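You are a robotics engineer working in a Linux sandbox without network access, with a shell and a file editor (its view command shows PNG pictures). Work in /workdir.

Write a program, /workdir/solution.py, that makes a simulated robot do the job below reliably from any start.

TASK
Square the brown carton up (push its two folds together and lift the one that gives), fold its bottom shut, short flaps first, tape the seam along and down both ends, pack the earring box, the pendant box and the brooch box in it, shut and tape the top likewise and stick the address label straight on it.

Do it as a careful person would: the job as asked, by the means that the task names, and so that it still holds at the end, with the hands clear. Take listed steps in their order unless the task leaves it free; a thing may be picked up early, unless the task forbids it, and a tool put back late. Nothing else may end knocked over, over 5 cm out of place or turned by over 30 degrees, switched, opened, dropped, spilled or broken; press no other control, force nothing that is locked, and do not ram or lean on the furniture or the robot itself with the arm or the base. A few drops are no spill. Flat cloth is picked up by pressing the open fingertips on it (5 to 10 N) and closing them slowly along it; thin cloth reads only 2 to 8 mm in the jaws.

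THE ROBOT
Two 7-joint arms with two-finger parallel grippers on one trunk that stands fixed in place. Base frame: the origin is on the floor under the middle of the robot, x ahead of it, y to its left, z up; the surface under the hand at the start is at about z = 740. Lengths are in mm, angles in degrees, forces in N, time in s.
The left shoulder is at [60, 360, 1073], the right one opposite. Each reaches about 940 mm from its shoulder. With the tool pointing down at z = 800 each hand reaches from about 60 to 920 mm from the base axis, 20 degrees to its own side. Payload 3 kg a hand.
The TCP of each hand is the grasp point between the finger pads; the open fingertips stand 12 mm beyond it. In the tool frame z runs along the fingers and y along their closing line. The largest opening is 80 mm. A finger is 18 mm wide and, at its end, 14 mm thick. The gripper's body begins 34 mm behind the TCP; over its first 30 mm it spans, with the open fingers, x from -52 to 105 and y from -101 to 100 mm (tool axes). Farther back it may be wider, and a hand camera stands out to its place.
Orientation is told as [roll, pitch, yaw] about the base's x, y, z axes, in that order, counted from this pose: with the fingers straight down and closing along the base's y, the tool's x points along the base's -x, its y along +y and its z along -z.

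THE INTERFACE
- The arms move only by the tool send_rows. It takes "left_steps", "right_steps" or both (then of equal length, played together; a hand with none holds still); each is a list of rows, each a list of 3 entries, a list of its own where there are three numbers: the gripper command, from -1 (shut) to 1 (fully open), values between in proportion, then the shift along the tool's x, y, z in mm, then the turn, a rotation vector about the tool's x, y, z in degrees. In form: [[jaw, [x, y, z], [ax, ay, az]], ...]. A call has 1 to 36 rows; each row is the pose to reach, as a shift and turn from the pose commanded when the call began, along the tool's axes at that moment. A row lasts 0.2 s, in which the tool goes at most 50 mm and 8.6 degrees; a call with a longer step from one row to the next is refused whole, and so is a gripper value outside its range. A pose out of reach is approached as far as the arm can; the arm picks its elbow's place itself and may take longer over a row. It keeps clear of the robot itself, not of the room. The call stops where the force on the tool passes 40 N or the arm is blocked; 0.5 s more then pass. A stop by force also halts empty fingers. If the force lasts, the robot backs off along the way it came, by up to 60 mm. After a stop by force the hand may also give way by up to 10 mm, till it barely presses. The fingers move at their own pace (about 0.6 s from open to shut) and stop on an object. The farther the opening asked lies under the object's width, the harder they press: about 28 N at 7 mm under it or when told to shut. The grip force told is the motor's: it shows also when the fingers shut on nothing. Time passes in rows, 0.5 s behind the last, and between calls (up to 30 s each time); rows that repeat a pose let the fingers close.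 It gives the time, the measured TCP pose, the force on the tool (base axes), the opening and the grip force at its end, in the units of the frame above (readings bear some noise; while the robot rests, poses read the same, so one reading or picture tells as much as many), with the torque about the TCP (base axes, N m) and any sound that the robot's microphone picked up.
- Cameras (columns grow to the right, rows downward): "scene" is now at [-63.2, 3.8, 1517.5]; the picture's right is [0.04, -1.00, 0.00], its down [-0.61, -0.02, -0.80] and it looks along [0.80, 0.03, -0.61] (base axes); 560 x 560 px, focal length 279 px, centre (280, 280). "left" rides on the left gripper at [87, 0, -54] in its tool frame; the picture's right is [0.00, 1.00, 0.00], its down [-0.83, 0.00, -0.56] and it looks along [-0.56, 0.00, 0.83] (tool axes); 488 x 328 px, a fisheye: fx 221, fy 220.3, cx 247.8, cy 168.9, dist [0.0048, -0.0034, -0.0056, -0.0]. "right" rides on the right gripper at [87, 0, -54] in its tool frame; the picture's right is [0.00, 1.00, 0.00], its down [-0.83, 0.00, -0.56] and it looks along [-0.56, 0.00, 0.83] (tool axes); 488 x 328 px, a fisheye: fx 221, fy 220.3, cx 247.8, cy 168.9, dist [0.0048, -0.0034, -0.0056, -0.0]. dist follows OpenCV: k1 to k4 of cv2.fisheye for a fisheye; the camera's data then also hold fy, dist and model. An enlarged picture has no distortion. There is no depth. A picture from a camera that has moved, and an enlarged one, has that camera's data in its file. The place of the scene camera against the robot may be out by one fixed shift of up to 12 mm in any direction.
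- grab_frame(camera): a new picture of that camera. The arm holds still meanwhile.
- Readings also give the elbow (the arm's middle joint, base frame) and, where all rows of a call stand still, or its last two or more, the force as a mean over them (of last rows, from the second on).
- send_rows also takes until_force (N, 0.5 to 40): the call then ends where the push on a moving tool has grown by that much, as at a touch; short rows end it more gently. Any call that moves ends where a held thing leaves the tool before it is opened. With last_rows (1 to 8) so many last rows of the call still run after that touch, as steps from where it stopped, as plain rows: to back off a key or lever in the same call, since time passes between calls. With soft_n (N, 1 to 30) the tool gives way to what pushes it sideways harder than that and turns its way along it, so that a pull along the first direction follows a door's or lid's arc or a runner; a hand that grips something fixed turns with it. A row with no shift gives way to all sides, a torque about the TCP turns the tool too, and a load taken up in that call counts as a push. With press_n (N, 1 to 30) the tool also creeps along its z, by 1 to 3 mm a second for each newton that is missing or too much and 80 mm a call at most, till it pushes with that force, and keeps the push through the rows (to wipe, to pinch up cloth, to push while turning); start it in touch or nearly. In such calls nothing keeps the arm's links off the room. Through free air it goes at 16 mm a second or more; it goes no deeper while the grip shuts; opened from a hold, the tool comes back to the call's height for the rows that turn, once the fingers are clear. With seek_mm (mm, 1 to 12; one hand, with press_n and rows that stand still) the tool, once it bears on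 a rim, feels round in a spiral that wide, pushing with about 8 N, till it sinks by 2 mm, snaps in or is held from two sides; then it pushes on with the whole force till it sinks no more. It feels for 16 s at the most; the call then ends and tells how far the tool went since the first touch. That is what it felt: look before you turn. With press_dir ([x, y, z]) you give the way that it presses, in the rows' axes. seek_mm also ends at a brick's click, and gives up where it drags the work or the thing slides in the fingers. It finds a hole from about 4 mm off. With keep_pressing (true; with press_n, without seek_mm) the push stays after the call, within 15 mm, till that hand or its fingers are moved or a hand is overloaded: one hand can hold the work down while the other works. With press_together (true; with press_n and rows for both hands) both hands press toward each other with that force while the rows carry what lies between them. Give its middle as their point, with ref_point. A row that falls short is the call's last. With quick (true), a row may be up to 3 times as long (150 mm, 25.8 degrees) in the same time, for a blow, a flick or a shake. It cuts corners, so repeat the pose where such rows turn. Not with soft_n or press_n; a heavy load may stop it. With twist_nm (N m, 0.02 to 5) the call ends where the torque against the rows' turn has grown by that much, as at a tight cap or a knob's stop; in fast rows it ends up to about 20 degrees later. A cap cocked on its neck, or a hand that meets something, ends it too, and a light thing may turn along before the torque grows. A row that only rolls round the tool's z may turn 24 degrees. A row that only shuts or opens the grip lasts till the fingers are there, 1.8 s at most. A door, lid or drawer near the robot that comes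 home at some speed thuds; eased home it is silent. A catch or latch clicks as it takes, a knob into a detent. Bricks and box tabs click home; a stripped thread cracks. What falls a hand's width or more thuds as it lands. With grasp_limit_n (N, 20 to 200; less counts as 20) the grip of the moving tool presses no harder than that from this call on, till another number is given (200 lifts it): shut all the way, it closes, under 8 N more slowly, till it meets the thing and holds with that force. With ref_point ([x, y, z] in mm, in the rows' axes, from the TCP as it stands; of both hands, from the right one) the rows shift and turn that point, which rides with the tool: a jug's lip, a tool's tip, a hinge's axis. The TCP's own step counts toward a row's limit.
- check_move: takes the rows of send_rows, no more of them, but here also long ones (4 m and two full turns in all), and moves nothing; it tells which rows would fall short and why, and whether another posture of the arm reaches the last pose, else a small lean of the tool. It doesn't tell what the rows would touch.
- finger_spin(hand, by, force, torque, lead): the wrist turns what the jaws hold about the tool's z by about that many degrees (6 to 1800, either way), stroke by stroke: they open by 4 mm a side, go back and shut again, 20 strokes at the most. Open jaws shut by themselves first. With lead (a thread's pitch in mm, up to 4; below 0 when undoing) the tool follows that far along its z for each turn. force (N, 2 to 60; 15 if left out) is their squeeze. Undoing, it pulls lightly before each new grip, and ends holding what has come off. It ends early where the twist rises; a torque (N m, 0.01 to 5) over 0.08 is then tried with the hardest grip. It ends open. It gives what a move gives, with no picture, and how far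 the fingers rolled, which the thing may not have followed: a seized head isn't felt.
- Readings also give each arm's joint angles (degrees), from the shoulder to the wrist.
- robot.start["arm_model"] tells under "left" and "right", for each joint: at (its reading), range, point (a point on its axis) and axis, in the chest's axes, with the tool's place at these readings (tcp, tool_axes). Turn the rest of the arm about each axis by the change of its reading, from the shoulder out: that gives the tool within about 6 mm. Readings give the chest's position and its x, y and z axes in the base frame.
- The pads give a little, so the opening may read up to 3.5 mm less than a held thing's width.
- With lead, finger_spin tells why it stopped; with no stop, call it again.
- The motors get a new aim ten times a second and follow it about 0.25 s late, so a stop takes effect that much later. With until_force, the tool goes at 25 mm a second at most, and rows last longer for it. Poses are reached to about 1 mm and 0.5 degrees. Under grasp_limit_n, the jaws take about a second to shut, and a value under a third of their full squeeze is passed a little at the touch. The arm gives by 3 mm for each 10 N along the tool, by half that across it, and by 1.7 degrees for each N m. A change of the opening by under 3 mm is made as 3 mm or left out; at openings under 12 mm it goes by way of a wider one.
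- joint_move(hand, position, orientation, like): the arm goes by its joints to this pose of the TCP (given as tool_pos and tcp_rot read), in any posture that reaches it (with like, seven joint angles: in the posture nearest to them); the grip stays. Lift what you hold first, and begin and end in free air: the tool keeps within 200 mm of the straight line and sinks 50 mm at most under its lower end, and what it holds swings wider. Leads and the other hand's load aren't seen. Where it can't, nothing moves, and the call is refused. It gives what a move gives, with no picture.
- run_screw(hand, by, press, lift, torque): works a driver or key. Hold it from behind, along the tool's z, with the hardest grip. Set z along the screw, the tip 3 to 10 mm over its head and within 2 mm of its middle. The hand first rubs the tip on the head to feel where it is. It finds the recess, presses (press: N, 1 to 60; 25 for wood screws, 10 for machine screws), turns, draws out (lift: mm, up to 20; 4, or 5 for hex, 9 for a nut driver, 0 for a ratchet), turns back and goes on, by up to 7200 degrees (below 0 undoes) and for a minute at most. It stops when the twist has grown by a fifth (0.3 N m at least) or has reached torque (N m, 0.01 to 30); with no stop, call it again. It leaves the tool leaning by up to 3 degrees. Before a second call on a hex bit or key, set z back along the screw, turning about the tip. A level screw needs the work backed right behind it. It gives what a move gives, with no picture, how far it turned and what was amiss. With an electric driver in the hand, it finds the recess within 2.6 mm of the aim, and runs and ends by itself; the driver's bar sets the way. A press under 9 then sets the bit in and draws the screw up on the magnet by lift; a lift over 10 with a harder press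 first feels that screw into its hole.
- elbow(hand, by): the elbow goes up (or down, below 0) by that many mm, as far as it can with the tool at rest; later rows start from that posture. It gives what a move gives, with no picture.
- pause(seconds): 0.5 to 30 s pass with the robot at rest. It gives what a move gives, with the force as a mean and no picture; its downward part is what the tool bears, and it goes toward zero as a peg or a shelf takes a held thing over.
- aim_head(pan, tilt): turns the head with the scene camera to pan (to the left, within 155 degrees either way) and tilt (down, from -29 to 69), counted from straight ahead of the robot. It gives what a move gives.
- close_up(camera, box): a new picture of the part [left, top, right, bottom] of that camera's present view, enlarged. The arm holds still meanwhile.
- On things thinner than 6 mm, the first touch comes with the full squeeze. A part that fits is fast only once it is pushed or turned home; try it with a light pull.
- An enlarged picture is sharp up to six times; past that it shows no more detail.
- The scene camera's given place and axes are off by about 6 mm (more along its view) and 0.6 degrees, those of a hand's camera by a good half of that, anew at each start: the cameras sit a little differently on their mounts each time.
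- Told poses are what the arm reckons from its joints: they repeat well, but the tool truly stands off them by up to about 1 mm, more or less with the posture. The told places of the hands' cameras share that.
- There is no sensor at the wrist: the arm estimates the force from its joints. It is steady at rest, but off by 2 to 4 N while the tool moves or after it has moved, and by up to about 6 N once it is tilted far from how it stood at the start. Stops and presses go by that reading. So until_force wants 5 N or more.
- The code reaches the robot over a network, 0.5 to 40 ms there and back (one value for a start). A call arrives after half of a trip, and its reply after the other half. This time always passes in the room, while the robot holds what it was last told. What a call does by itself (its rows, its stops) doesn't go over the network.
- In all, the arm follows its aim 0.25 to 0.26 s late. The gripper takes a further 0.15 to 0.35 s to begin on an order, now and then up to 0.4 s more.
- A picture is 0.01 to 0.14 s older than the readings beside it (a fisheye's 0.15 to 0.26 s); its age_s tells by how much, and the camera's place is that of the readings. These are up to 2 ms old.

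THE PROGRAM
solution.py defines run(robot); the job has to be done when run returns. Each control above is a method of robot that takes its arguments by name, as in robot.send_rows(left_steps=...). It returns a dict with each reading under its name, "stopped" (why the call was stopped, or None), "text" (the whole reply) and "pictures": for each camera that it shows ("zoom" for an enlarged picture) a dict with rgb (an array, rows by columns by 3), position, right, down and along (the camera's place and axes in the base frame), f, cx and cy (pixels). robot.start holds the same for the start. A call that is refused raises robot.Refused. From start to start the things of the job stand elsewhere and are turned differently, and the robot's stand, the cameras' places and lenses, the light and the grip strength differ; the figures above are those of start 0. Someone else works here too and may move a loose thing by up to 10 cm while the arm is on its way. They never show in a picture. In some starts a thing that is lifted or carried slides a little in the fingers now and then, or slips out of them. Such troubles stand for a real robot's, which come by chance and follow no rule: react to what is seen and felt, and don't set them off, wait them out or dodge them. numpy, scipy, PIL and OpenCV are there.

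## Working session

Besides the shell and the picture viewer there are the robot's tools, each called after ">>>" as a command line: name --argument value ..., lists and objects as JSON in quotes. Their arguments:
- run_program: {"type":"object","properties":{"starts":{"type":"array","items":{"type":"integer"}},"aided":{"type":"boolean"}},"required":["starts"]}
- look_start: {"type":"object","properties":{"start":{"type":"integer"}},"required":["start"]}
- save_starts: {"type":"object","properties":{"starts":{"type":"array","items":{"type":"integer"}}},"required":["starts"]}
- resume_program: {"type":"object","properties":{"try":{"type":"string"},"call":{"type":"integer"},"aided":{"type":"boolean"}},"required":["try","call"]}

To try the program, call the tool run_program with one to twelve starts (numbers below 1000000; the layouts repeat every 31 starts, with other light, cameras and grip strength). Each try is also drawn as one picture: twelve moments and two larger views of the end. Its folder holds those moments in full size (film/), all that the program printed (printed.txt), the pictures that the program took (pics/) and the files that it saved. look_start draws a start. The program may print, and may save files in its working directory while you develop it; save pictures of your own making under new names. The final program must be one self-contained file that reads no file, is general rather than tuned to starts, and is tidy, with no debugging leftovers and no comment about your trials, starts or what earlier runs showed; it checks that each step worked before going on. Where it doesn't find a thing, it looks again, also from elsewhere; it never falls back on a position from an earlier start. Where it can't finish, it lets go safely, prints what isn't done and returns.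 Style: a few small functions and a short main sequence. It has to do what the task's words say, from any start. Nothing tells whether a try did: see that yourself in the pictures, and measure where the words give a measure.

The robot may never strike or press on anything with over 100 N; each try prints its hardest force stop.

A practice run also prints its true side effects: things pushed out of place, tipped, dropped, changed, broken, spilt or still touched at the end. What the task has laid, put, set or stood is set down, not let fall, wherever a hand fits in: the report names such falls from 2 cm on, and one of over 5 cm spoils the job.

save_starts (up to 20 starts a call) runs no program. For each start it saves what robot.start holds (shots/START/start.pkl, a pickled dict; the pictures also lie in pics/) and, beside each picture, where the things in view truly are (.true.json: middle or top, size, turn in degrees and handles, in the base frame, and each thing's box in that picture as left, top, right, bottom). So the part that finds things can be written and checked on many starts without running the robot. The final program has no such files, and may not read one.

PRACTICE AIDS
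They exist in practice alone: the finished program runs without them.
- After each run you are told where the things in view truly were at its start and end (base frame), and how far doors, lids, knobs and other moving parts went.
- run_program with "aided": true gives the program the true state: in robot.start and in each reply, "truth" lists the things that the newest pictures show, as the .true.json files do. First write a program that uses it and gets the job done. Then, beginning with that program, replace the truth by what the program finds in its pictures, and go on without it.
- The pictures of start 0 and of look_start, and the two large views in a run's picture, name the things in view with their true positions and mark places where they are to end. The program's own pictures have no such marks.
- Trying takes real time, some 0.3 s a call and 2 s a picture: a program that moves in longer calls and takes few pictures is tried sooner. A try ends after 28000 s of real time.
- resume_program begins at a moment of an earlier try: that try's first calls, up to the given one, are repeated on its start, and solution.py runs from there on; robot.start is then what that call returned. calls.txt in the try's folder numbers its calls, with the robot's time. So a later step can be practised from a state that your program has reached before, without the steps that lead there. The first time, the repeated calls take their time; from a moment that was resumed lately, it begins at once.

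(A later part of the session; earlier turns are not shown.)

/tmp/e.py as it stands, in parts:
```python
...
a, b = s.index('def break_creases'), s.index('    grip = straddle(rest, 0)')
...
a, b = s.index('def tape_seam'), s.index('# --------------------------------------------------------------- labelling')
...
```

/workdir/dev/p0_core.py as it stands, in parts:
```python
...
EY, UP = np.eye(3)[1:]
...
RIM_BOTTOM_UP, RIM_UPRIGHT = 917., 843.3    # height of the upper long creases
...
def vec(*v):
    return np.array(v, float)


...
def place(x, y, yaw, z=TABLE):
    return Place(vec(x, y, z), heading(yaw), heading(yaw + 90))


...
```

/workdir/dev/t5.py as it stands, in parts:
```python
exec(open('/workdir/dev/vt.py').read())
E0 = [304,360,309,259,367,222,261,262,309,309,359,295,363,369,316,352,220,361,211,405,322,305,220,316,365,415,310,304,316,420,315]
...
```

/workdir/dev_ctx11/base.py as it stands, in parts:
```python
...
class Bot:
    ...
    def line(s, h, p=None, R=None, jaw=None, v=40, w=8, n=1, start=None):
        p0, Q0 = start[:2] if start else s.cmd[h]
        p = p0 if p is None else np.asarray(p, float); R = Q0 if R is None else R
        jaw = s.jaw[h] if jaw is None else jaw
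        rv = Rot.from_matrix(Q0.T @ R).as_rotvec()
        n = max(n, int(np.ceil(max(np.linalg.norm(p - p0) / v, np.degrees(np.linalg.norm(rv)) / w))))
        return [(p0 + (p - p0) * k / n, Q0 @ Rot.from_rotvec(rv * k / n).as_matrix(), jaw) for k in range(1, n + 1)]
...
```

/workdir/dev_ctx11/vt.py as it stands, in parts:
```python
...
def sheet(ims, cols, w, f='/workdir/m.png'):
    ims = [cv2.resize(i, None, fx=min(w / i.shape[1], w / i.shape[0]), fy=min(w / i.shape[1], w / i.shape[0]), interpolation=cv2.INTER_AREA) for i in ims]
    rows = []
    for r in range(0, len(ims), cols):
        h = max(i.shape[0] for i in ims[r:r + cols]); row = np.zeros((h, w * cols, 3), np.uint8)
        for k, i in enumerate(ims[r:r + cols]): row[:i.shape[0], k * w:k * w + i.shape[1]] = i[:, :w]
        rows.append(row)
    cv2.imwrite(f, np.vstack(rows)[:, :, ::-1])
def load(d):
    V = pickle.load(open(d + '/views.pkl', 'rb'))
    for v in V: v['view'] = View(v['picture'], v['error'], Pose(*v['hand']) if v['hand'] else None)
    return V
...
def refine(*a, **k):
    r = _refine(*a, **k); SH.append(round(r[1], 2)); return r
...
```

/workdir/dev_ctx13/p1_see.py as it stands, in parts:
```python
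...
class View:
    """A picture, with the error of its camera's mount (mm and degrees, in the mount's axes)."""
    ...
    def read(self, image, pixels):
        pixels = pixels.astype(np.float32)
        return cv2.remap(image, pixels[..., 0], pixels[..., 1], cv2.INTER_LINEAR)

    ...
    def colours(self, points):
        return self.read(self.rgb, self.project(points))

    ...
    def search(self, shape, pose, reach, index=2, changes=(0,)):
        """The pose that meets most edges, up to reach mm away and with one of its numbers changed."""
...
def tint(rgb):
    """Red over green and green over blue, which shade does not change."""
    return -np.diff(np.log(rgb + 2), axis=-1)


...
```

>>> run_program --starts '[183,184,185,186,187,191,198,201,188,189,190,192]' --aided false

```text
start 183: the program ran to its end; ended at 1024 s after 433 calls; force stops 0; side effects: none; picture: runs/085_start183/film.png
truly, at the start (base frame, mm): brown carton middle [679.0, -154.0, 742.0], turned -84.0 degrees; earring box middle [618.0, 64.0, 755.0], turned -135.0 degrees; brown carton inside top [635.0, -159.0, 818.0], turned -84.0 degrees; pendant box middle [713.0, 58.0, 754.0], turned -2.0 degrees; brooch box middle [658.0, 216.0, 756.0], turned -20.0 degrees; address label middle [828.0, 102.0, 815.0], turned -75.0 degrees; brown carton back bottom flap middle [607.0, -312.0, 751.0], turned to 0.0 degrees (shut 90.0, open 0.0); brown carton front bottom flap middle [591.0, -163.0, 742.0], turned to 0.0 degrees (shut 90.0, open 0.0); brown carton left bottom flap middle [591.0, -128.0, 748.0], turned to 0.0 degrees (shut 90.0, open 0.0); brown carton back wall middle [695.0, -303.0, 751.0], turned to 178.0 degrees (shut 90.0, open 0.0); brown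 carton left wall middle [675.0, -119.0, 748.0], turned to 2.0 degrees (shut 90.0, open 0.0); brown carton back top flap middle [783.0, -293.0, 751.0], turned to 0.0 degrees (shut 90.0, open 0.0); brown carton front top flap middle [767.0, -144.0, 742.0], turned to 0.0 degrees (shut 90.0, open 0.0); label feeder middle [853.0, 109.0, 777.0], turned -75.0 degrees; brown carton left top flap middle [760.0, -110.0, 748.0], turned to 0.0 degrees (shut 90.0, open 0.0)
truly, at the end (base frame, mm): brown carton middle [631.0, -255.0, 792.0], turned 174.0 degrees; brooch box middle [638.0, -172.0, 817.0], turned -97.0 degrees; address label middle [635.0, -141.0, 845.0], turned -97.0 degrees; brown carton front top flap middle [635.0, -217.0, 843.0], turned to 90.2 degrees (shut 90.0, open 0.0); brown carton right top flap middle [564.0, -170.0, 839.0], turned to 89.9 degrees (shut 90.0, open 0.0); brown carton right wall middle [526.0, -167.0, 792.0], turned to 88.5 degrees (shut 90.0, open 0.0); brown carton left top flap middle [710.0, -187.0, 839.0], turned to 89.9 degrees (shut 90.0, open 0.0); brown carton back top flap middle [639.0, -140.0, 843.0], turned to 90.2 degrees (shut 90.0, open 0.0)
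truly, parts that move: brown carton back bottom flap turns from 90 (shut) to 0 (open) degrees: 0 at the start, 0 to 90.3 on the way, 90 at the end; brown carton front bottom flap turns from 90 (shut) to 0 (open) degrees: 0 at the start, 0 to 90.3 on the way, 90 at the end; brown carton left bottom flap turns from 90 (shut) to 0 (open) degrees: 0 at the start, 0 to 168.6 on the way, 89.7 at the end; brown carton back wall turns from 90 (shut) to 0 (open) degrees: 178 at the start, 45 to 178 on the way, 91.5 at the end; brown carton left wall turns from 90 (shut) to 0 (open) degrees: 2 at the start, 2 to 135 on the way, 88.5 at the end; brown carton back top flap turns from 90 (shut) to 0 (open) degrees: 0 at the start, -94.5 to 90.3 on the way, 90.2 at the end; brown carton front top flap turns from 90 (shut) to 0 (open) degrees: 0 at the start, -97 to 90.3 on the way, 90.2 at the end; brown carton left top flap turns from 90 (shut) to 0 (open) degrees: 0 at the start, 0 to 168.3 on the way, 89.9 at the end
The carton is packed, taped and labelled.

start 184: the program ran to its end; ended at 990 s after 443 calls; force stops 0; side effects: none; picture: runs/085_start184/film.png
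truly, at the start (base frame, mm): brown carton middle [650.0, -111.0, 742.0], turned -82.0 degrees; earring box middle [672.0, 292.0, 755.0], turned -49.0 degrees; brown carton inside top [606.0, -117.0, 818.0], turned -82.0 degrees; pendant box middle [829.0, 68.0, 754.0], turned 56.0 degrees; brooch box middle [632.0, 69.0, 756.0], turned 122.0 degrees; address label middle [857.0, 222.0, 815.0], turned -80.0 degrees; brown carton front bottom flap middle [563.0, -124.0, 742.0], turned to 0.0 degrees (shut 90.0, open 0.0); brown carton back bottom flap middle [584.0, -272.0, 751.0], turned to 0.0 degrees (shut 90.0, open 0.0); brown carton left bottom flap middle [561.0, -88.0, 748.0], turned to 0.0 degrees (shut 90.0, open 0.0); brown carton back wall middle [672.0, -259.0, 751.0], turned to 178.0 degrees (shut 90.0, open 0.0); brown carton left wall middle [645.0, -76.0, 748.0], turned to 2.0 degrees (shut 90.0, open 0.0); brown carton front top flap middle [738.0, -98.0, 742.0], turned to 0.0 degrees (shut 90.0, open 0.0); brown carton left top flap middle [729.0, -64.0, 748.0], turned to 0.0 degrees (shut 90.0, open 0.0); brown carton back top flap middle [760.0, -246.0, 751.0], turned to 0.0 degrees (shut 90.0, open 0.0); red tape gun middle [739.0, -489.0, 769.0], turned -8.0 degrees
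truly, at the end (base frame, mm): brown carton middle [637.0, -169.0, 792.0], turned 177.0 degrees; brooch box middle [638.0, -83.0, 817.0], turned 86.0 degrees; address label middle [642.0, -60.0, 845.0], turned -93.0 degrees; red tape gun middle [746.0, -491.0, 769.0], turned -8.0 degrees; brown carton front top flap middle [639.0, -131.0, 843.0], turned to 90.2 degrees (shut 90.0, open 0.0)
truly, parts that move: brown carton front bottom flap turns from 90 (shut) to 0 (open) degrees: 0 at the start, 0 to 90.3 on the way, 90 at the end; brown carton back bottom flap turns from 90 (shut) to 0 (open) degrees: 0 at the start, 0 to 90.3 on the way, 90 at the end; brown carton left bottom flap turns from 90 (shut) to 0 (open) degrees: 0 at the start, 0 to 164.7 on the way, 89.7 at the end; brown carton back wall turns from 90 (shut) to 0 (open) degrees: 178 at the start, 45 to 178 on the way, 91.8 at the end; brown carton left wall turns from 90 (shut) to 0 (open) degrees: 2 at the start, 2 to 135 on the way, 88.2 at the end; brown carton front top flap turns from 90 (shut) to 0 (open) degrees: 0 at the start, -96.4 to 90.3 on the way, 90.2 at the end; brown carton left top flap turns from 90 (shut) to 0 (open) degrees: 0 at the start, 0 to 163.7 on the way, 89.9 at the end; brown carton back top flap turns from 90 (shut) to 0 (open) degrees: 0 at the start, -96.2 to 90.3 on the way, 90.2 at the end
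The carton is packed, taped and labelled.

start 185: the program ran to its end; ended at 1013 s after 416 calls; force stops 0; side effects: none; picture: runs/085_start185/film.png
truly, at the start (base frame, mm): brown carton middle [715.0, -170.0, 742.0], turned -90.0 degrees; earring box middle [615.0, 4.0, 755.0], turned -58.0 degrees; brown carton inside top [670.0, -170.0, 818.0], turned -90.0 degrees; pendant box middle [643.0, 169.0, 754.0], turned 24.0 degrees; brooch box middle [782.0, 193.0, 756.0], turned -168.0 degrees; address label middle [840.0, 85.0, 815.0], turned -90.0 degrees; brown carton back bottom flap middle [626.0, -320.0, 751.0], turned to 0.0 degrees (shut 90.0, open 0.0); brown carton front bottom flap middle [626.0, -170.0, 742.0], turned to 0.0 degrees (shut 90.0, open 0.0); brown carton left bottom flap middle [630.0, -135.0, 748.0], turned to 0.0 degrees (shut 90.0, open 0.0); brown carton back wall middle [715.0, -320.0, 751.0], turned to 178.0 degrees (shut 90.0, open 0.0); brown carton left wall middle [715.0, -135.0, 748.0], turned to 2.0 degrees (shut 90.0, open 0.0); brown carton back top flap middle [804.0, -320.0, 751.0], turned to 0.0 degrees (shut 90.0, open 0.0); brown carton front top flap middle [804.0, -170.0, 742.0], turned to 0.0 degrees (shut 90.0, open 0.0); brown carton left top flap middle [800.0, -135.0, 748.0], turned to 0.0 degrees (shut 90.0, open 0.0); label feeder middle [866.0, 85.0, 777.0], turned -90.0 degrees
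truly, at the end (base frame, mm): brown carton middle [634.0, -251.0, 792.0], turned 175.0 degrees; brown carton inside top [641.0, -174.0, 748.0], turned 175.0 degrees; brooch box middle [640.0, -169.0, 817.0], turned -96.0 degrees; address label middle [637.0, -139.0, 845.0], turned -95.0 degrees; brown carton front top flap middle [637.0, -213.0, 843.0], turned to 90.2 degrees (shut 90.0, open 0.0); brown carton right top flap middle [565.0, -166.0, 839.0], turned to 90.0 degrees (shut 90.0, open 0.0); red tape gun middle [764.0, -569.0, 769.0], turned 9.0 degrees; brown carton right wall middle [527.0, -164.0, 792.0], turned to 87.9 degrees (shut 90.0, open 0.0); brown carton left top flap middle [712.0, -182.0, 839.0], turned to 90.0 degrees (shut 90.0, open 0.0); brown carton back top flap middle [639.0, -135.0, 843.0], turned to 90.3 degrees (shut 90.0, open 0.0)
truly, parts that move: brown carton back bottom flap turns from 90 (shut) to 0 (open) degrees: 0 at the start, 0 to 90.3 on the way, 90 at the end; brown carton front bottom flap turns from 90 (shut) to 0 (open) degrees: 0 at the start, 0 to 90.3 on the way, 90 at the end; brown carton left bottom flap turns from 90 (shut) to 0 (open) degrees: 0 at the start, 0 to 168.2 on the way, 89.7 at the end; brown carton back wall turns from 90 (shut) to 0 (open) degrees: 178 at the start, 45 to 178 on the way, 92.1 at the end; brown carton left wall turns from 90 (shut) to 0 (open) degrees: 2 at the start, 2 to 135 on the way, 87.9 at the end; brown carton back top flap turns from 90 (shut) to 0 (open) degrees: 0 at the start, -95.4 to 90.3 on the way, 90.3 at the end; brown carton front top flap turns from 90 (shut) to 0 (open) degrees: 0 at the start, -97.1 to 90.3 on the way, 90.2 at the end; brown carton left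 top flap turns from 90 (shut) to 0 (open) degrees: 0 at the start, 0 to 166.2 on the way, 90 at the end
The carton is packed, taped and labelled.

start 186: the program ran to its end; ended at 1003 s after 388 calls; force stops 1, the hardest at 40 N; side effects: none; picture: runs/085_start186/film.png
truly, at the start (base frame, mm): brown carton middle [729.0, -187.0, 742.0], turned -104.0 degrees; earring box middle [606.0, 71.0, 755.0], turned -10.0 degrees; brown carton inside top [686.0, -177.0, 818.0], turned -104.0 degrees; pendant box middle [721.0, 157.0, 754.0], turned -142.0 degrees; brooch box middle [675.0, 249.0, 756.0], turned 178.0 degrees; address label middle [804.0, 21.0, 815.0], turned -90.0 degrees; brown carton back bottom flap middle [607.0, -311.0, 751.0], turned to 0.0 degrees (shut 90.0, open 0.0); brown carton back wall middle [693.0, -333.0, 751.0], turned to 178.0 degrees (shut 90.0, open 0.0); brown carton front bottom flap middle [643.0, -166.0, 742.0], turned to 0.0 degrees (shut 90.0, open 0.0); brown carton left bottom flap middle [655.0, -133.0, 748.0], turned to 0.0 degrees (shut 90.0, open 0.0); label feeder middle [830.0, 21.0, 777.0], turned -90.0 degrees; brown carton back top flap middle [779.0, -354.0, 751.0], turned to 0.0 degrees (shut 90.0, open 0.0); brown carton left wall middle [738.0, -153.0, 748.0], turned to 2.0 degrees (shut 90.0, open 0.0); red tape gun middle [725.0, -541.0, 769.0], turned 8.0 degrees
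truly, at the end (base frame, mm): brown carton middle [633.0, -243.0, 792.0], turned 174.0 degrees; brooch box middle [639.0, -159.0, 817.0], turned 84.0 degrees; address label middle [642.0, -132.0, 845.0], turned -97.0 degrees; brown carton front top flap middle [637.0, -205.0, 843.0], turned to 90.2 degrees (shut 90.0, open 0.0); red tape gun middle [738.0, -537.0, 769.0], turned 9.0 degrees; brown carton right top flap middle [566.0, -158.0, 839.0], turned to 90.0 degrees (shut 90.0, open 0.0); brown carton right wall middle [528.0, -155.0, 792.0], turned to 88.5 degrees (shut 90.0, open 0.0); brown carton left top flap middle [712.0, -175.0, 839.0], turned to 90.0 degrees (shut 90.0, open 0.0); brown carton front bottom flap middle [637.0, -205.0, 742.0], turned to 90.0 degrees (shut 90.0, open 0.0); brown carton back top flap middle [641.0, -128.0, 843.0], turned to 90.3 degrees (shut 90.0, open 0.0)
truly, parts that move: brown carton back bottom flap turns from 90 (shut) to 0 (open) degrees: 0 at the start, 0 to 90.3 on the way, 90 at the end; brown carton back wall turns from 90 (shut) to 0 (open) degrees: 178 at the start, 45 to 178 on the way, 91.5 at the end; brown carton front bottom flap turns from 90 (shut) to 0 (open) degrees: 0 at the start, 0 to 90.3 on the way, 90 at the end; brown carton left bottom flap turns from 90 (shut) to 0 (open) degrees: 0 at the start, 0 to 162.7 on the way, 89.7 at the end; brown carton back top flap turns from 90 (shut) to 0 (open) degrees: 0 at the start, -96.4 to 90.3 on the way, 90.3 at the end; brown carton left wall turns from 90 (shut) to 0 (open) degrees: 2 at the start, 2 to 135 on the way, 88.5 at the end; brown carton right bottom flap turns from 90 (shut) to 0 (open) degrees: -0 at the start, -1.4 to 167 on the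 way, 89.8 at the end; brown carton front top flap turns from 90 (shut) to 0 (open) degrees: 0 at the start, -95.4 to 90.3 on the way, 90.2 at the end
The carton is packed, taped and labelled.

start 187: the program ran to its end; ended at 1055 s after 495 calls; force stops 0; side effects: none; picture: runs/085_start187/film.png
truly, at the start (base frame, mm): brown carton middle [710.0, -149.0, 742.0], turned -64.0 degrees; earring box middle [796.0, 85.0, 755.0], turned 18.0 degrees; brown carton inside top [670.0, -168.0, 818.0], turned -64.0 degrees; pendant box middle [756.0, 248.0, 754.0], turned 52.0 degrees; brooch box middle [674.0, 118.0, 756.0], turned 171.0 degrees; address label middle [908.0, 179.0, 815.0], turned -92.0 degrees; brown carton left bottom flap middle [618.0, -155.0, 748.0], turned to 0.0 degrees (shut 90.0, open 0.0); brown carton front bottom flap middle [630.0, -188.0, 742.0], turned to 0.0 degrees (shut 90.0, open 0.0); brown carton back bottom flap middle [696.0, -322.0, 751.0], turned to 0.0 degrees (shut 90.0, open 0.0); brown carton left wall middle [694.0, -117.0, 748.0], turned to 2.0 degrees (shut 90.0, open 0.0); brown carton back wall middle [776.0, -283.0, 751.0], turned to 178.0 degrees (shut 90.0, open 0.0); brown carton left top flap middle [770.0, -79.0, 748.0], turned to 0.0 degrees (shut 90.0, open 0.0); brown carton front top flap middle [789.0, -109.0, 742.0], turned to 0.0 degrees (shut 90.0, open 0.0); brown carton back top flap middle [856.0, -243.0, 751.0], turned to 0.0 degrees (shut 90.0, open 0.0); red tape gun middle [766.0, -484.0, 769.0], turned 10.0 degrees
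truly, at the end (base frame, mm): brown carton middle [678.0, -185.0, 792.0], turned 168.0 degrees; brooch box middle [692.0, -101.0, 817.0], turned 78.0 degrees; address label middle [699.0, -79.0, 845.0], turned -102.0 degrees; red tape gun middle [775.0, -484.0, 769.0], turned 10.0 degrees
truly, parts that move: brown carton left bottom flap turns from 90 (shut) to 0 (open) degrees: 0 at the start, 0 to 164.3 on the way, 89.7 at the end; brown carton front bottom flap turns from 90 (shut) to 0 (open) degrees: 0 at the start, 0 to 90.3 on the way, 90 at the end; brown carton back bottom flap turns from 90 (shut) to 0 (open) degrees: 0 at the start, 0 to 90.3 on the way, 90 at the end; brown carton left wall turns from 90 (shut) to 0 (open) degrees: 2 at the start, 2 to 135 on the way, 88.1 at the end; brown carton back wall turns from 90 (shut) to 0 (open) degrees: 178 at the start, 45 to 178 on the way, 91.9 at the end; brown carton left top flap turns from 90 (shut) to 0 (open) degrees: 0 at the start, 0 to 162.6 on the way, 89.9 at the end; brown carton front top flap turns from 90 (shut) to 0 (open) degrees: 0 at the start, -92.4 to 90.3 on the way, 90.2 at the end; brown carton back top flap turns from 90 (shut) to 0 (open) degrees: 0 at the start, -98.6 to 90.3 on the way, 90.2 at the end
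The carton is packed, taped and labelled.

start 191: the program ran to its end; ended at 1072 s after 468 calls; force stops 0; side effects: none; picture: runs/085_start191/film.png
truly, at the start (base frame, mm): brown carton middle [715.0, -270.0, 742.0], turned -90.0 degrees; earring box middle [597.0, -24.0, 755.0], turned 143.0 degrees; brown carton inside top [670.0, -270.0, 818.0], turned -90.0 degrees; pendant box middle [698.0, 119.0, 754.0], turned -50.0 degrees; brooch box middle [749.0, -40.0, 756.0], turned 151.0 degrees; address label middle [840.0, -15.0, 815.0], turned -90.0 degrees; label feeder middle [866.0, -15.0, 777.0], turned -90.0 degrees; brown carton left bottom flap middle [630.0, -235.0, 748.0], turned to 0.0 degrees (shut 90.0, open 0.0); brown carton front bottom flap middle [626.0, -270.0, 742.0], turned to 0.0 degrees (shut 90.0, open 0.0); brown carton back bottom flap middle [626.0, -420.0, 751.0], turned to 0.0 degrees (shut 90.0, open 0.0); brown carton left wall middle [715.0, -235.0, 748.0], turned to 2.0 degrees (shut 90.0, open 0.0); brown carton back wall middle [715.0, -420.0, 751.0], turned to 178.0 degrees (shut 90.0, open 0.0)
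truly, at the end (base frame, mm): brown carton middle [636.0, -252.0, 792.0], turned 175.0 degrees; earring box middle [641.0, -167.0, 758.0], turned 175.0 degrees; pendant box middle [641.0, -170.0, 787.0], turned -5.0 degrees; brooch box middle [641.0, -170.0, 817.0], turned 175.0 degrees; address label middle [638.0, -140.0, 845.0], turned -95.0 degrees; brown carton front top flap middle [640.0, -214.0, 843.0], turned to 90.2 degrees (shut 90.0, open 0.0); brown carton right top flap middle [567.0, -168.0, 839.0], turned to 89.9 degrees (shut 90.0, open 0.0); brown carton right wall middle [529.0, -166.0, 792.0], turned to 87.8 degrees (shut 90.0, open 0.0); red tape gun middle [759.0, -669.0, 769.0], turned 10.0 degrees; brown carton left top flap middle [713.0, -182.0, 839.0], turned to 89.9 degrees (shut 90.0, open 0.0); brown carton back top flap middle [640.0, -136.0, 843.0], turned to 90.2 degrees (shut 90.0, open 0.0)
truly, parts that move: brown carton left bottom flap turns from 90 (shut) to 0 (open) degrees: 0 at the start, 0 to 165.4 on the way, 89.7 at the end; brown carton front bottom flap turns from 90 (shut) to 0 (open) degrees: 0 at the start, 0 to 90.3 on the way, 90 at the end; brown carton back bottom flap turns from 90 (shut) to 0 (open) degrees: 0 at the start, 0 to 90.3 on the way, 90 at the end; brown carton left wall turns from 90 (shut) to 0 (open) degrees: 2 at the start, 2 to 135 on the way, 87.8 at the end; brown carton back wall turns from 90 (shut) to 0 (open) degrees: 178 at the start, 45 to 178 on the way, 92.2 at the end; brown carton back top flap turns from 90 (shut) to 0 (open) degrees: 0 at the start, -95.7 to 90.3 on the way, 90.2 at the end; brown carton right bottom flap turns from 90 (shut) to 0 (open) degrees: -0 at the start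, -0 to 167.5 on the way, 89.7 at the end; brown carton front top flap turns from 90 (shut) to 0 (open) degrees: 0 at the start, -95.1 to 90.3 on the way, 90.2 at the end
The carton is packed, taped and labelled.

start 198: the program ran to its end; ended at 998 s after 447 calls; force stops 0; side effects: none; picture: runs/085_start198/film.png
truly, at the start (base frame, mm): brown carton middle [714.0, -146.0, 742.0], turned -79.0 degrees; earring box middle [784.0, 292.0, 755.0], turned -101.0 degrees; brown carton inside top [670.0, -155.0, 818.0], turned -79.0 degrees; pendant box middle [772.0, 144.0, 754.0], turned 150.0 degrees; brooch box middle [685.0, 35.0, 756.0], turned -64.0 degrees; address label middle [882.0, 154.0, 815.0], turned -108.0 degrees; brown carton front bottom flap middle [627.0, -163.0, 742.0], turned to 0.0 degrees (shut 90.0, open 0.0); brown carton left bottom flap middle [624.0, -128.0, 748.0], turned to 0.0 degrees (shut 90.0, open 0.0); brown carton back bottom flap middle [656.0, -310.0, 751.0], turned to 0.0 degrees (shut 90.0, open 0.0); brown carton left wall middle [707.0, -112.0, 748.0], turned to 2.0 degrees (shut 90.0, open 0.0); brown carton back wall middle [743.0, -293.0, 751.0], turned to 178.0 degrees (shut 90.0, open 0.0); brown carton left top flap middle [791.0, -95.0, 748.0], turned to 0.0 degrees (shut 90.0, open 0.0); brown carton front top flap middle [801.0, -129.0, 742.0], turned to 0.0 degrees (shut 90.0, open 0.0); brown carton back top flap middle [830.0, -276.0, 751.0], turned to 0.0 degrees (shut 90.0, open 0.0)
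truly, at the end (base frame, mm): brown carton middle [675.0, -187.0, 792.0], turned 166.0 degrees; brooch box middle [692.0, -108.0, 817.0], turned 77.0 degrees; address label middle [693.0, -80.0, 845.0], turned -104.0 degrees; brown carton front top flap middle [684.0, -150.0, 843.0], turned to 90.2 degrees (shut 90.0, open 0.0)
truly, parts that move: brown carton front bottom flap turns from 90 (shut) to 0 (open) degrees: 0 at the start, 0 to 90.3 on the way, 90 at the end; brown carton left bottom flap turns from 90 (shut) to 0 (open) degrees: 0 at the start, 0 to 164 on the way, 89.7 at the end; brown carton back bottom flap turns from 90 (shut) to 0 (open) degrees: 0 at the start, 0 to 90.3 on the way, 90 at the end; brown carton left wall turns from 90 (shut) to 0 (open) degrees: 2 at the start, 2 to 135 on the way, 88.3 at the end; brown carton back wall turns from 90 (shut) to 0 (open) degrees: 178 at the start, 45 to 178 on the way, 91.7 at the end; brown carton left top flap turns from 90 (shut) to 0 (open) degrees: 0 at the start, 0 to 163.5 on the way, 89.9 at the end; brown carton front top flap turns from 90 (shut) to 0 (open) degrees: 0 at the start, -95 to 90.3 on the way, 90.2 at the end; brown carton back top flap turns from 90 (shut) to 0 (open) degrees: 0 at the start, -97.8 to 90.3 on the way, 90.3 at the end
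The carton is packed, taped and labelled.

start 201: the program ran to its end; ended at 1042 s after 414 calls; force stops 0; side effects: none; picture: runs/085_start201/film.png
truly, at the start (base frame, mm): brown carton middle [673.0, -141.0, 742.0], turned -82.0 degrees; earring box middle [674.0, 140.0, 755.0], turned -143.0 degrees; brown carton inside top [629.0, -148.0, 818.0], turned -82.0 degrees; pendant box middle [776.0, 242.0, 754.0], turned 165.0 degrees; brooch box middle [786.0, 50.0, 756.0], turned -171.0 degrees; address label middle [895.0, 163.0, 815.0], turned -112.0 degrees; brown carton front bottom flap middle [585.0, -154.0, 742.0], turned to 0.0 degrees (shut 90.0, open 0.0); brown carton left bottom flap middle [584.0, -118.0, 748.0], turned to 0.0 degrees (shut 90.0, open 0.0); brown carton back bottom flap middle [606.0, -302.0, 751.0], turned to 0.0 degrees (shut 90.0, open 0.0); brown carton left wall middle [668.0, -107.0, 748.0], turned to 2.0 degrees (shut 90.0, open 0.0); brown carton back wall middle [694.0, -290.0, 751.0], turned to 178.0 degrees (shut 90.0, open 0.0); brown carton left top flap middle [753.0, -95.0, 748.0], turned to 0.0 degrees (shut 90.0, open 0.0); brown carton front top flap middle [761.0, -129.0, 742.0], turned to 0.0 degrees (shut 90.0, open 0.0); brown carton back top flap middle [782.0, -278.0, 751.0], turned to 0.0 degrees (shut 90.0, open 0.0); label feeder middle [919.0, 153.0, 777.0], turned -112.0 degrees
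truly, at the end (base frame, mm): brown carton middle [674.0, -209.0, 792.0], turned 167.0 degrees; brooch box middle [690.0, -128.0, 817.0], turned -102.0 degrees; address label middle [693.0, -100.0, 845.0], turned -103.0 degrees; brown carton front top flap middle [683.0, -172.0, 843.0], turned to 90.2 degrees (shut 90.0, open 0.0)
truly, parts that move: brown carton front bottom flap turns from 90 (shut) to 0 (open) degrees: 0 at the start, 0 to 90.3 on the way, 90 at the end; brown carton left bottom flap turns from 90 (shut) to 0 (open) degrees: 0 at the start, 0 to 166.9 on the way, 89.7 at the end; brown carton back bottom flap turns from 90 (shut) to 0 (open) degrees: 0 at the start, 0 to 90.3 on the way, 90 at the end; brown carton left wall turns from 90 (shut) to 0 (open) degrees: 2 at the start, 2 to 135 on the way, 87.4 at the end; brown carton back wall turns from 90 (shut) to 0 (open) degrees: 178 at the start, 45 to 178 on the way, 92.6 at the end; brown carton left top flap turns from 90 (shut) to 0 (open) degrees: 0 at the start, 0 to 166.1 on the way, 89.9 at the end; brown carton front top flap turns from 90 (shut) to 0 (open) degrees: 0 at the start, -93.8 to 90.3 on the way, 90.2 at the end; brown carton back top flap turns from 90 (shut) to 0 (open) degrees: 0 at the start, -97.3 to 90.3 on the way, 90.2 at the end
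The carton is packed, taped and labelled.

start 188: the program ran to its end; ended at 1002 s after 405 calls; force stops 0; side effects: none; picture: runs/085_start188/film.png
truly, at the start (base frame, mm): brown carton middle [668.0, -182.0, 742.0], turned -97.0 degrees; earring box middle [690.0, -5.0, 755.0], turned 87.0 degrees; brown carton inside top [624.0, -177.0, 818.0], turned -97.0 degrees; pendant box middle [674.0, 206.0, 754.0], turned 101.0 degrees; brooch box middle [812.0, -20.0, 756.0], turned -153.0 degrees; address label middle [852.0, 97.0, 815.0], turned -94.0 degrees; brown carton front bottom flap middle [580.0, -171.0, 742.0], turned to 0.0 degrees (shut 90.0, open 0.0); brown carton back bottom flap middle [562.0, -320.0, 751.0], turned to 0.0 degrees (shut 90.0, open 0.0); brown carton left bottom flap middle [588.0, -137.0, 748.0], turned to 0.0 degrees (shut 90.0, open 0.0); brown carton back wall middle [650.0, -331.0, 751.0], turned to 178.0 degrees (shut 90.0, open 0.0); brown carton left wall middle [672.0, -147.0, 748.0], turned to 2.0 degrees (shut 90.0, open 0.0); label feeder middle [878.0, 95.0, 777.0], turned -94.0 degrees; brown carton left top flap middle [757.0, -157.0, 748.0], turned to 0.0 degrees (shut 90.0, open 0.0); brown carton front top flap middle [756.0, -193.0, 742.0], turned to 0.0 degrees (shut 90.0, open 0.0); brown carton back top flap middle [738.0, -341.0, 751.0], turned to 0.0 degrees (shut 90.0, open 0.0)
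truly, at the end (base frame, mm): brown carton middle [636.0, -245.0, 792.0], turned 176.0 degrees; brooch box middle [639.0, -161.0, 817.0], turned -93.0 degrees; address label middle [640.0, -135.0, 845.0], turned -95.0 degrees; brown carton front top flap middle [638.0, -207.0, 843.0], turned to 90.2 degrees (shut 90.0, open 0.0); red tape gun middle [740.0, -549.0, 769.0], turned 12.0 degrees; brown carton right top flap middle [565.0, -162.0, 839.0], turned to 90.0 degrees (shut 90.0, open 0.0); brown carton right wall middle [527.0, -161.0, 792.0], turned to 87.8 degrees (shut 90.0, open 0.0); brown carton left top flap middle [712.0, -175.0, 839.0], turned to 90.0 degrees (shut 90.0, open 0.0); brown carton back top flap middle [638.0, -130.0, 843.0], turned to 90.3 degrees (shut 90.0, open 0.0)
truly, parts that move: brown carton front bottom flap turns from 90 (shut) to 0 (open) degrees: 0 at the start, 0 to 90.3 on the way, 90 at the end; brown carton back bottom flap turns from 90 (shut) to 0 (open) degrees: 0 at the start, 0 to 90.3 on the way, 90 at the end; brown carton left bottom flap turns from 90 (shut) to 0 (open) degrees: 0 at the start, 0 to 163.6 on the way, 89.7 at the end; brown carton back wall turns from 90 (shut) to 0 (open) degrees: 178 at the start, 45 to 178 on the way, 92.2 at the end; brown carton left wall turns from 90 (shut) to 0 (open) degrees: 2 at the start, 2 to 135 on the way, 87.8 at the end; brown carton left top flap turns from 90 (shut) to 0 (open) degrees: 0 at the start, 0 to 165.6 on the way, 90 at the end; brown carton front top flap turns from 90 (shut) to 0 (open) degrees: 0 at the start, -95.7 to 90.4 on the way, 90.2 at the end; brown carton back top flap turns from 90 (shut) to 0 (open) degrees: 0 at the start, -96.7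 to 90.3 on the way, 90.3 at the end
The carton is packed, taped and labelled.

start 189: the program ran to its end; ended at 1056 s after 456 calls; force stops 0; side effects: none; picture: runs/085_start189/film.png
truly, at the start (base frame, mm): brown carton middle [680.0, -186.0, 742.0], turned -74.0 degrees; earring box middle [620.0, 41.0, 755.0], turned 161.0 degrees; brown carton inside top [637.0, -198.0, 818.0], turned -74.0 degrees; pendant box middle [681.0, 157.0, 754.0], turned 137.0 degrees; brooch box middle [705.0, -12.0, 756.0], turned 13.0 degrees; address label middle [879.0, 11.0, 815.0], turned -98.0 degrees; brown carton left bottom flap middle [588.0, -175.0, 748.0], turned to 0.0 degrees (shut 90.0, open 0.0); brown carton front bottom flap middle [594.0, -210.0, 742.0], turned to 0.0 degrees (shut 90.0, open 0.0); brown carton left wall middle [670.0, -152.0, 748.0], turned to 2.0 degrees (shut 90.0, open 0.0); brown carton back bottom flap middle [635.0, -354.0, 751.0], turned to 0.0 degrees (shut 90.0, open 0.0); brown carton back wall middle [720.0, -330.0, 751.0], turned to 178.0 degrees (shut 90.0, open 0.0); brown carton left top flap middle [752.0, -129.0, 748.0], turned to 0.0 degrees (shut 90.0, open 0.0); brown carton front top flap middle [765.0, -162.0, 742.0], turned to 0.0 degrees (shut 90.0, open 0.0)
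truly, at the end (base frame, mm): brown carton middle [638.0, -250.0, 792.0], turned 176.0 degrees; brown carton inside top [644.0, -173.0, 748.0], turned 176.0 degrees; brooch box middle [639.0, -166.0, 817.0], turned 86.0 degrees; address label middle [646.0, -139.0, 845.0], turned -94.0 degrees; brown carton front top flap middle [641.0, -212.0, 843.0], turned to 90.2 degrees (shut 90.0, open 0.0); brown carton right top flap middle [568.0, -167.0, 839.0], turned to 90.0 degrees (shut 90.0, open 0.0); red tape gun middle [733.0, -652.0, 769.0], turned 10.0 degrees; brown carton right wall middle [530.0, -165.0, 792.0], turned to 88.3 degrees (shut 90.0, open 0.0); brown carton front bottom flap middle [641.0, -212.0, 742.0], turned to 90.0 degrees (shut 90.0, open 0.0); brown carton left top flap middle [715.0, -180.0, 839.0], turned to 90.0 degrees (shut 90.0, open 0.0); brown carton back top flap middle [642.0, -134.0, 843.0], turned to 90.3 degrees (shut 90.0, open 0.0)
truly, parts that move: brown carton left bottom flap turns from 90 (shut) to 0 (open) degrees: 0 at the start, 0 to 165.4 on the way, 89.7 at the end; brown carton front bottom flap turns from 90 (shut) to 0 (open) degrees: 0 at the start, 0 to 90.3 on the way, 90 at the end; brown carton left wall turns from 90 (shut) to 0 (open) degrees: 2 at the start, 2 to 135 on the way, 88.3 at the end; brown carton back bottom flap turns from 90 (shut) to 0 (open) degrees: 0 at the start, 0 to 90.3 on the way, 90 at the end; brown carton back wall turns from 90 (shut) to 0 (open) degrees: 178 at the start, 45 to 178 on the way, 91.7 at the end; brown carton left top flap turns from 90 (shut) to 0 (open) degrees: 0 at the start, 0 to 162.7 on the way, 90 at the end; brown carton front top flap turns from 90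 (shut) to 0 (open) degrees: 0 at the start, -95.6 to 90.3 on the way, 90.2 at the end; brown carton right bottom flap turns from 90 (shut) to 0 (open) degrees: -0 at the start, -0 to 168.1 on the way, 89.8 at the end
The carton is packed, taped and labelled.

start 190: the program ran to its end; ended at 984 s after 398 calls; force stops 0; side effects: none; picture: runs/085_start190/film.png
truly, at the start (base frame, mm): brown carton middle [715.0, -120.0, 742.0], turned -90.0 degrees; earring box middle [723.0, 204.0, 755.0], turned 68.0 degrees; brown carton inside top [670.0, -120.0, 818.0], turned -90.0 degrees; pendant box middle [587.0, 212.0, 754.0], turned 167.0 degrees; brooch box middle [691.0, 111.0, 756.0], turned 172.0 degrees; address label middle [840.0, 135.0, 815.0], turned -90.0 degrees; brown carton back bottom flap middle [626.0, -270.0, 751.0], turned to 0.0 degrees (shut 90.0, open 0.0); brown carton front bottom flap middle [626.0, -120.0, 742.0], turned to 0.0 degrees (shut 90.0, open 0.0); brown carton left bottom flap middle [630.0, -85.0, 748.0], turned to 0.0 degrees (shut 90.0, open 0.0); brown carton back wall middle [715.0, -270.0, 751.0], turned to 178.0 degrees (shut 90.0, open 0.0); brown carton left wall middle [715.0, -85.0, 748.0], turned to 2.0 degrees (shut 90.0, open 0.0); brown carton back top flap middle [804.0, -270.0, 751.0], turned to 0.0 degrees (shut 90.0, open 0.0); brown carton front top flap middle [804.0, -120.0, 742.0], turned to 0.0 degrees (shut 90.0, open 0.0); brown carton left top flap middle [800.0, -85.0, 748.0], turned to 0.0 degrees (shut 90.0, open 0.0); label feeder middle [866.0, 135.0, 777.0], turned -90.0 degrees; red tape gun middle [749.0, -521.0, 769.0], turned 10.0 degrees
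truly, at the end (base frame, mm): brown carton middle [636.0, -220.0, 792.0], turned 176.0 degrees; brooch box middle [640.0, -136.0, 817.0], turned 85.0 degrees; address label middle [643.0, -110.0, 845.0], turned -95.0 degrees; brown carton front top flap middle [639.0, -182.0, 843.0], turned to 90.2 degrees (shut 90.0, open 0.0); red tape gun middle [760.0, -520.0, 769.0], turned 9.0 degrees; brown carton right top flap middle [566.0, -137.0, 839.0], turned to 89.9 degrees (shut 90.0, open 0.0); brown carton right wall middle [528.0, -135.0, 792.0], turned to 88.2 degrees (shut 90.0, open 0.0)
truly, parts that move: brown carton back bottom flap turns from 90 (shut) to 0 (open) degrees: 0 at the start, 0 to 90.3 on the way, 90 at the end; brown carton front bottom flap turns from 90 (shut) to 0 (open) degrees: 0 at the start, 0 to 90.3 on the way, 90 at the end; brown carton left bottom flap turns from 90 (shut) to 0 (open) degrees: 0 at the start, 0 to 167.9 on the way, 89.7 at the end; brown carton back wall turns from 90 (shut) to 0 (open) degrees: 178 at the start, 45 to 178 on the way, 91.8 at the end; brown carton left wall turns from 90 (shut) to 0 (open) degrees: 2 at the start, 2 to 135 on the way, 88.2 at the end; brown carton back top flap turns from 90 (shut) to 0 (open) degrees: 0 at the start, -95 to 90.3 on the way, 90.2 at the end; brown carton front top flap turns from 90 (shut) to 0 (open) degrees: 0 at the start, -96.3 to 90.3 on the way, 90.2 at the end; brown carton left top flap turns from 90 (shut) to 0 (open) degrees: 0 at the start, 0 to 163.6 on the way, 89.9 at the end
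The carton is packed, taped and labelled.

start 192: the program ran to its end; ended at 1046 s after 404 calls; force stops 0; side effects: none; picture: runs/085_start192/film.png
truly, at the start (base frame, mm): brown carton middle [730.0, -254.0, 742.0], turned -99.0 degrees; earring box middle [653.0, 165.0, 755.0], turned -102.0 degrees; brown carton inside top [686.0, -247.0, 818.0], turned -99.0 degrees; pendant box middle [860.0, -89.0, 754.0], turned -171.0 degrees; brooch box middle [732.0, 80.0, 756.0], turned -1.0 degrees; address label middle [840.0, 35.0, 815.0], turned -90.0 degrees; brown carton front bottom flap middle [642.0, -240.0, 742.0], turned to 0.0 degrees (shut 90.0, open 0.0); brown carton left bottom flap middle [652.0, -206.0, 748.0], turned to 0.0 degrees (shut 90.0, open 0.0); brown carton back bottom flap middle [618.0, -388.0, 751.0], turned to 0.0 degrees (shut 90.0, open 0.0); brown carton left wall middle [735.0, -219.0, 748.0], turned to 2.0 degrees (shut 90.0, open 0.0); brown carton back wall middle [706.0, -402.0, 751.0], turned to 178.0 degrees (shut 90.0, open 0.0); label feeder middle [866.0, 35.0, 777.0], turned -90.0 degrees; brown carton left top flap middle [819.0, -233.0, 748.0], turned to 0.0 degrees (shut 90.0, open 0.0); brown carton front top flap middle [818.0, -268.0, 742.0], turned to 0.0 degrees (shut 90.0, open 0.0); brown carton back top flap middle [794.0, -416.0, 751.0], turned to 0.0 degrees (shut 90.0, open 0.0)
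truly, at the end (base frame, mm): brown carton middle [637.0, -252.0, 792.0], turned 176.0 degrees; brooch box middle [641.0, -169.0, 817.0], turned 84.0 degrees; address label middle [638.0, -141.0, 845.0], turned -94.0 degrees; brown carton front top flap middle [639.0, -214.0, 843.0], turned to 90.2 degrees (shut 90.0, open 0.0); brown carton right top flap middle [566.0, -169.0, 839.0], turned to 90.0 degrees (shut 90.0, open 0.0); brown carton right wall middle [528.0, -167.0, 792.0], turned to 87.6 degrees (shut 90.0, open 0.0); red tape gun middle [761.0, -617.0, 769.0], turned 10.0 degrees; brown carton left top flap middle [713.0, -182.0, 839.0], turned to 90.0 degrees (shut 90.0, open 0.0); brown carton front bottom flap middle [639.0, -214.0, 742.0], turned to 90.0 degrees (shut 90.0, open 0.0); brown carton back top flap middle [639.0, -136.0, 843.0], turned to 90.3 degrees (shut 90.0, open 0.0)
truly, parts that move: brown carton front bottom flap turns from 90 (shut) to 0 (open) degrees: 0 at the start, 0 to 90.3 on the way, 90 at the end; brown carton left bottom flap turns from 90 (shut) to 0 (open) degrees: 0 at the start, 0 to 164.2 on the way, 89.7 at the end; brown carton back bottom flap turns from 90 (shut) to 0 (open) degrees: 0 at the start, 0 to 90.3 on the way, 90 at the end; brown carton left wall turns from 90 (shut) to 0 (open) degrees: 2 at the start, 2 to 135 on the way, 87.6 at the end; brown carton back wall turns from 90 (shut) to 0 (open) degrees: 178 at the start, 45 to 178 on the way, 92.4 at the end; brown carton left top flap turns from 90 (shut) to 0 (open) degrees: 0 at the start, 0 to 165.8 on the way, 90 at the end; brown carton front top flap turns from 90 (shut) to 0 (open) degrees: 0 at the start, -94.9 to 90.3 on the way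, 90.2 at the end; brown carton back top flap turns from 90 (shut) to 0 (open) degrees: 0 at the start, -97.2 to 90.3 on the way, 90.3 at the end
The carton is packed, taped and labelled.
```

```bash
cd /workdir; ls runs/085_start183/pics | tail -12; ls runs/085_start183/pics | wc -l; tail -5 runs/085_start183/calls.txt | cut -c1-200; cat $(ls runs/085_start183/pics/*.json | tail -1); ls runs/085_start183 runs/085_start183/film
```

```text
452_zoom.json
452_zoom.png
468_zoom.json
468_zoom.png
469_zoom.json
469_zoom.png
470_zoom.json
470_zoom.png
484_zoom.json
484_zoom.png
485_zoom.json
485_zoom.png
152
429 1017.6 s send_rows
430 1018.7 s send_rows
431 1022.2 s send_rows
432 1022.2 s close_up
433 1024.0 s close_up
{"position": [-64.7, 6.5, 1514.4], "right": [0.0654, -0.9979, 0.0], "down": [-0.6288, -0.0412, -0.7764], "along": [0.7748, 0.0508, -0.6302], "f": 1837.4, "cx": -120.6, "cy": 129.2, "age_s": 0.028}runs/085_start183:
calls.txt
film
film.png
pics
printed.txt
solution.py

runs/085_start183/film:
00_0s.png
01_46s.png
02_71s.png
03_119s.png
04_176s.png
05_222s.png
06_318s.png
07_399s.png
08_563s.png
09_792s.png
10_881s.png
11_1024s.png
```

```bash
cd /workdir && cat > dev/t27.py <<'EOF'
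exec(open('/workdir/dev/vt.py').read())
"""unaided runs: the program's own head pictures: bottom taped | flipped | packed | end; and rectified end walls with mm marks"""
def views(d):
    out = []
    for j in sorted(glob.glob(d + '/pics/*_zoom.json')):
        pic = json.load(open(j))
        if 'model' in pic or pic['position'][2] < 1400: continue
        pic['rgb'] = cv2.imread(j[:-4] + 'png')[:, :, ::-1].copy(); out.append(pic)
    return out
def tape_share(p):
    t = tint(p['rgb'][120:440, 180:380].astype(float)); return 0
ims = []; walls = []
for d in sys.argv[1:]:
    P = views(d); f_end = P[-2]['f']
    C = [p for p in P if abs(p['f'] / f_end - 1) < .13]
    # pairs of identical windows: taped?/standing/taped? share one window, so find the first run of three
    key = [(round(p['cx']), round(p['cy'])) for p in C]
    k = next(i for i in range(3, len(C) - 2) if max(abs(np.subtract(key[i], key[i + 1]))) < 12 and max(abs(np.subtract(key[i + 1], key[i + 2]))) < 3 and max(abs(np.subtract(key[i + 2], key[i + 3]))) < 3) 
    j = next(i for i in range(k + 2, len(C)) if abs(key[i][1] - key[k + 1][1]) > 30)
    m = max(i for i in range(j, len(C)) if abs(key[i][0] - key[-1][0]) > 35) - 1
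    for p in (C[j - 1], C[j], C[m], C[-1]):
        im = p['rgb'][40:-40, 40:-40].copy(); cv2.putText(im, d.split('start')[1], (10, 40), 0, 1.3, (255, 255, 255), 2); ims.append(im)
    for p, rim, fl in ((C[j - 1], RIM_BOTTOM_UP, []), (C[j], RIM_UPRIGHT, [0] * 4), (C[-1], RIM_UPRIGHT, [])):
        v = View(p, np.zeros(6)); sh = partial(standing_shape, rim)
        pose = v.search(sh, vec(655, -140, -8, 0, *fl), 70, 2, range(-8, 9, 2)); pose, share = refine(sh, pose, [v])
        O, X, Y = place(*pose[:3], rim); a, b = np.meshgrid(np.arange(90, -90, -.75), np.arange(-20, 125, .75))
        im = v.colours(O - X * 113.5 + a[..., None] * Y - b[..., None] * UP + UP * 3.5).astype(np.uint8).copy()
        for z in (0, 50, 100): cv2.line(im, (0, int((z + 20) / .75)), (12, int((z + 20) / .75)), (0, 255, 0))
        cv2.putText(im, d.split('start')[1], (15, 15), 0, .5, (255, 255, 255)); walls.append(im)
sheet(ims, 8, 150); sheet(walls, 9, 130, '/workdir/m1.png')
EOF
python3 dev/t27.py runs/085_*
```

```text
(no output)
```

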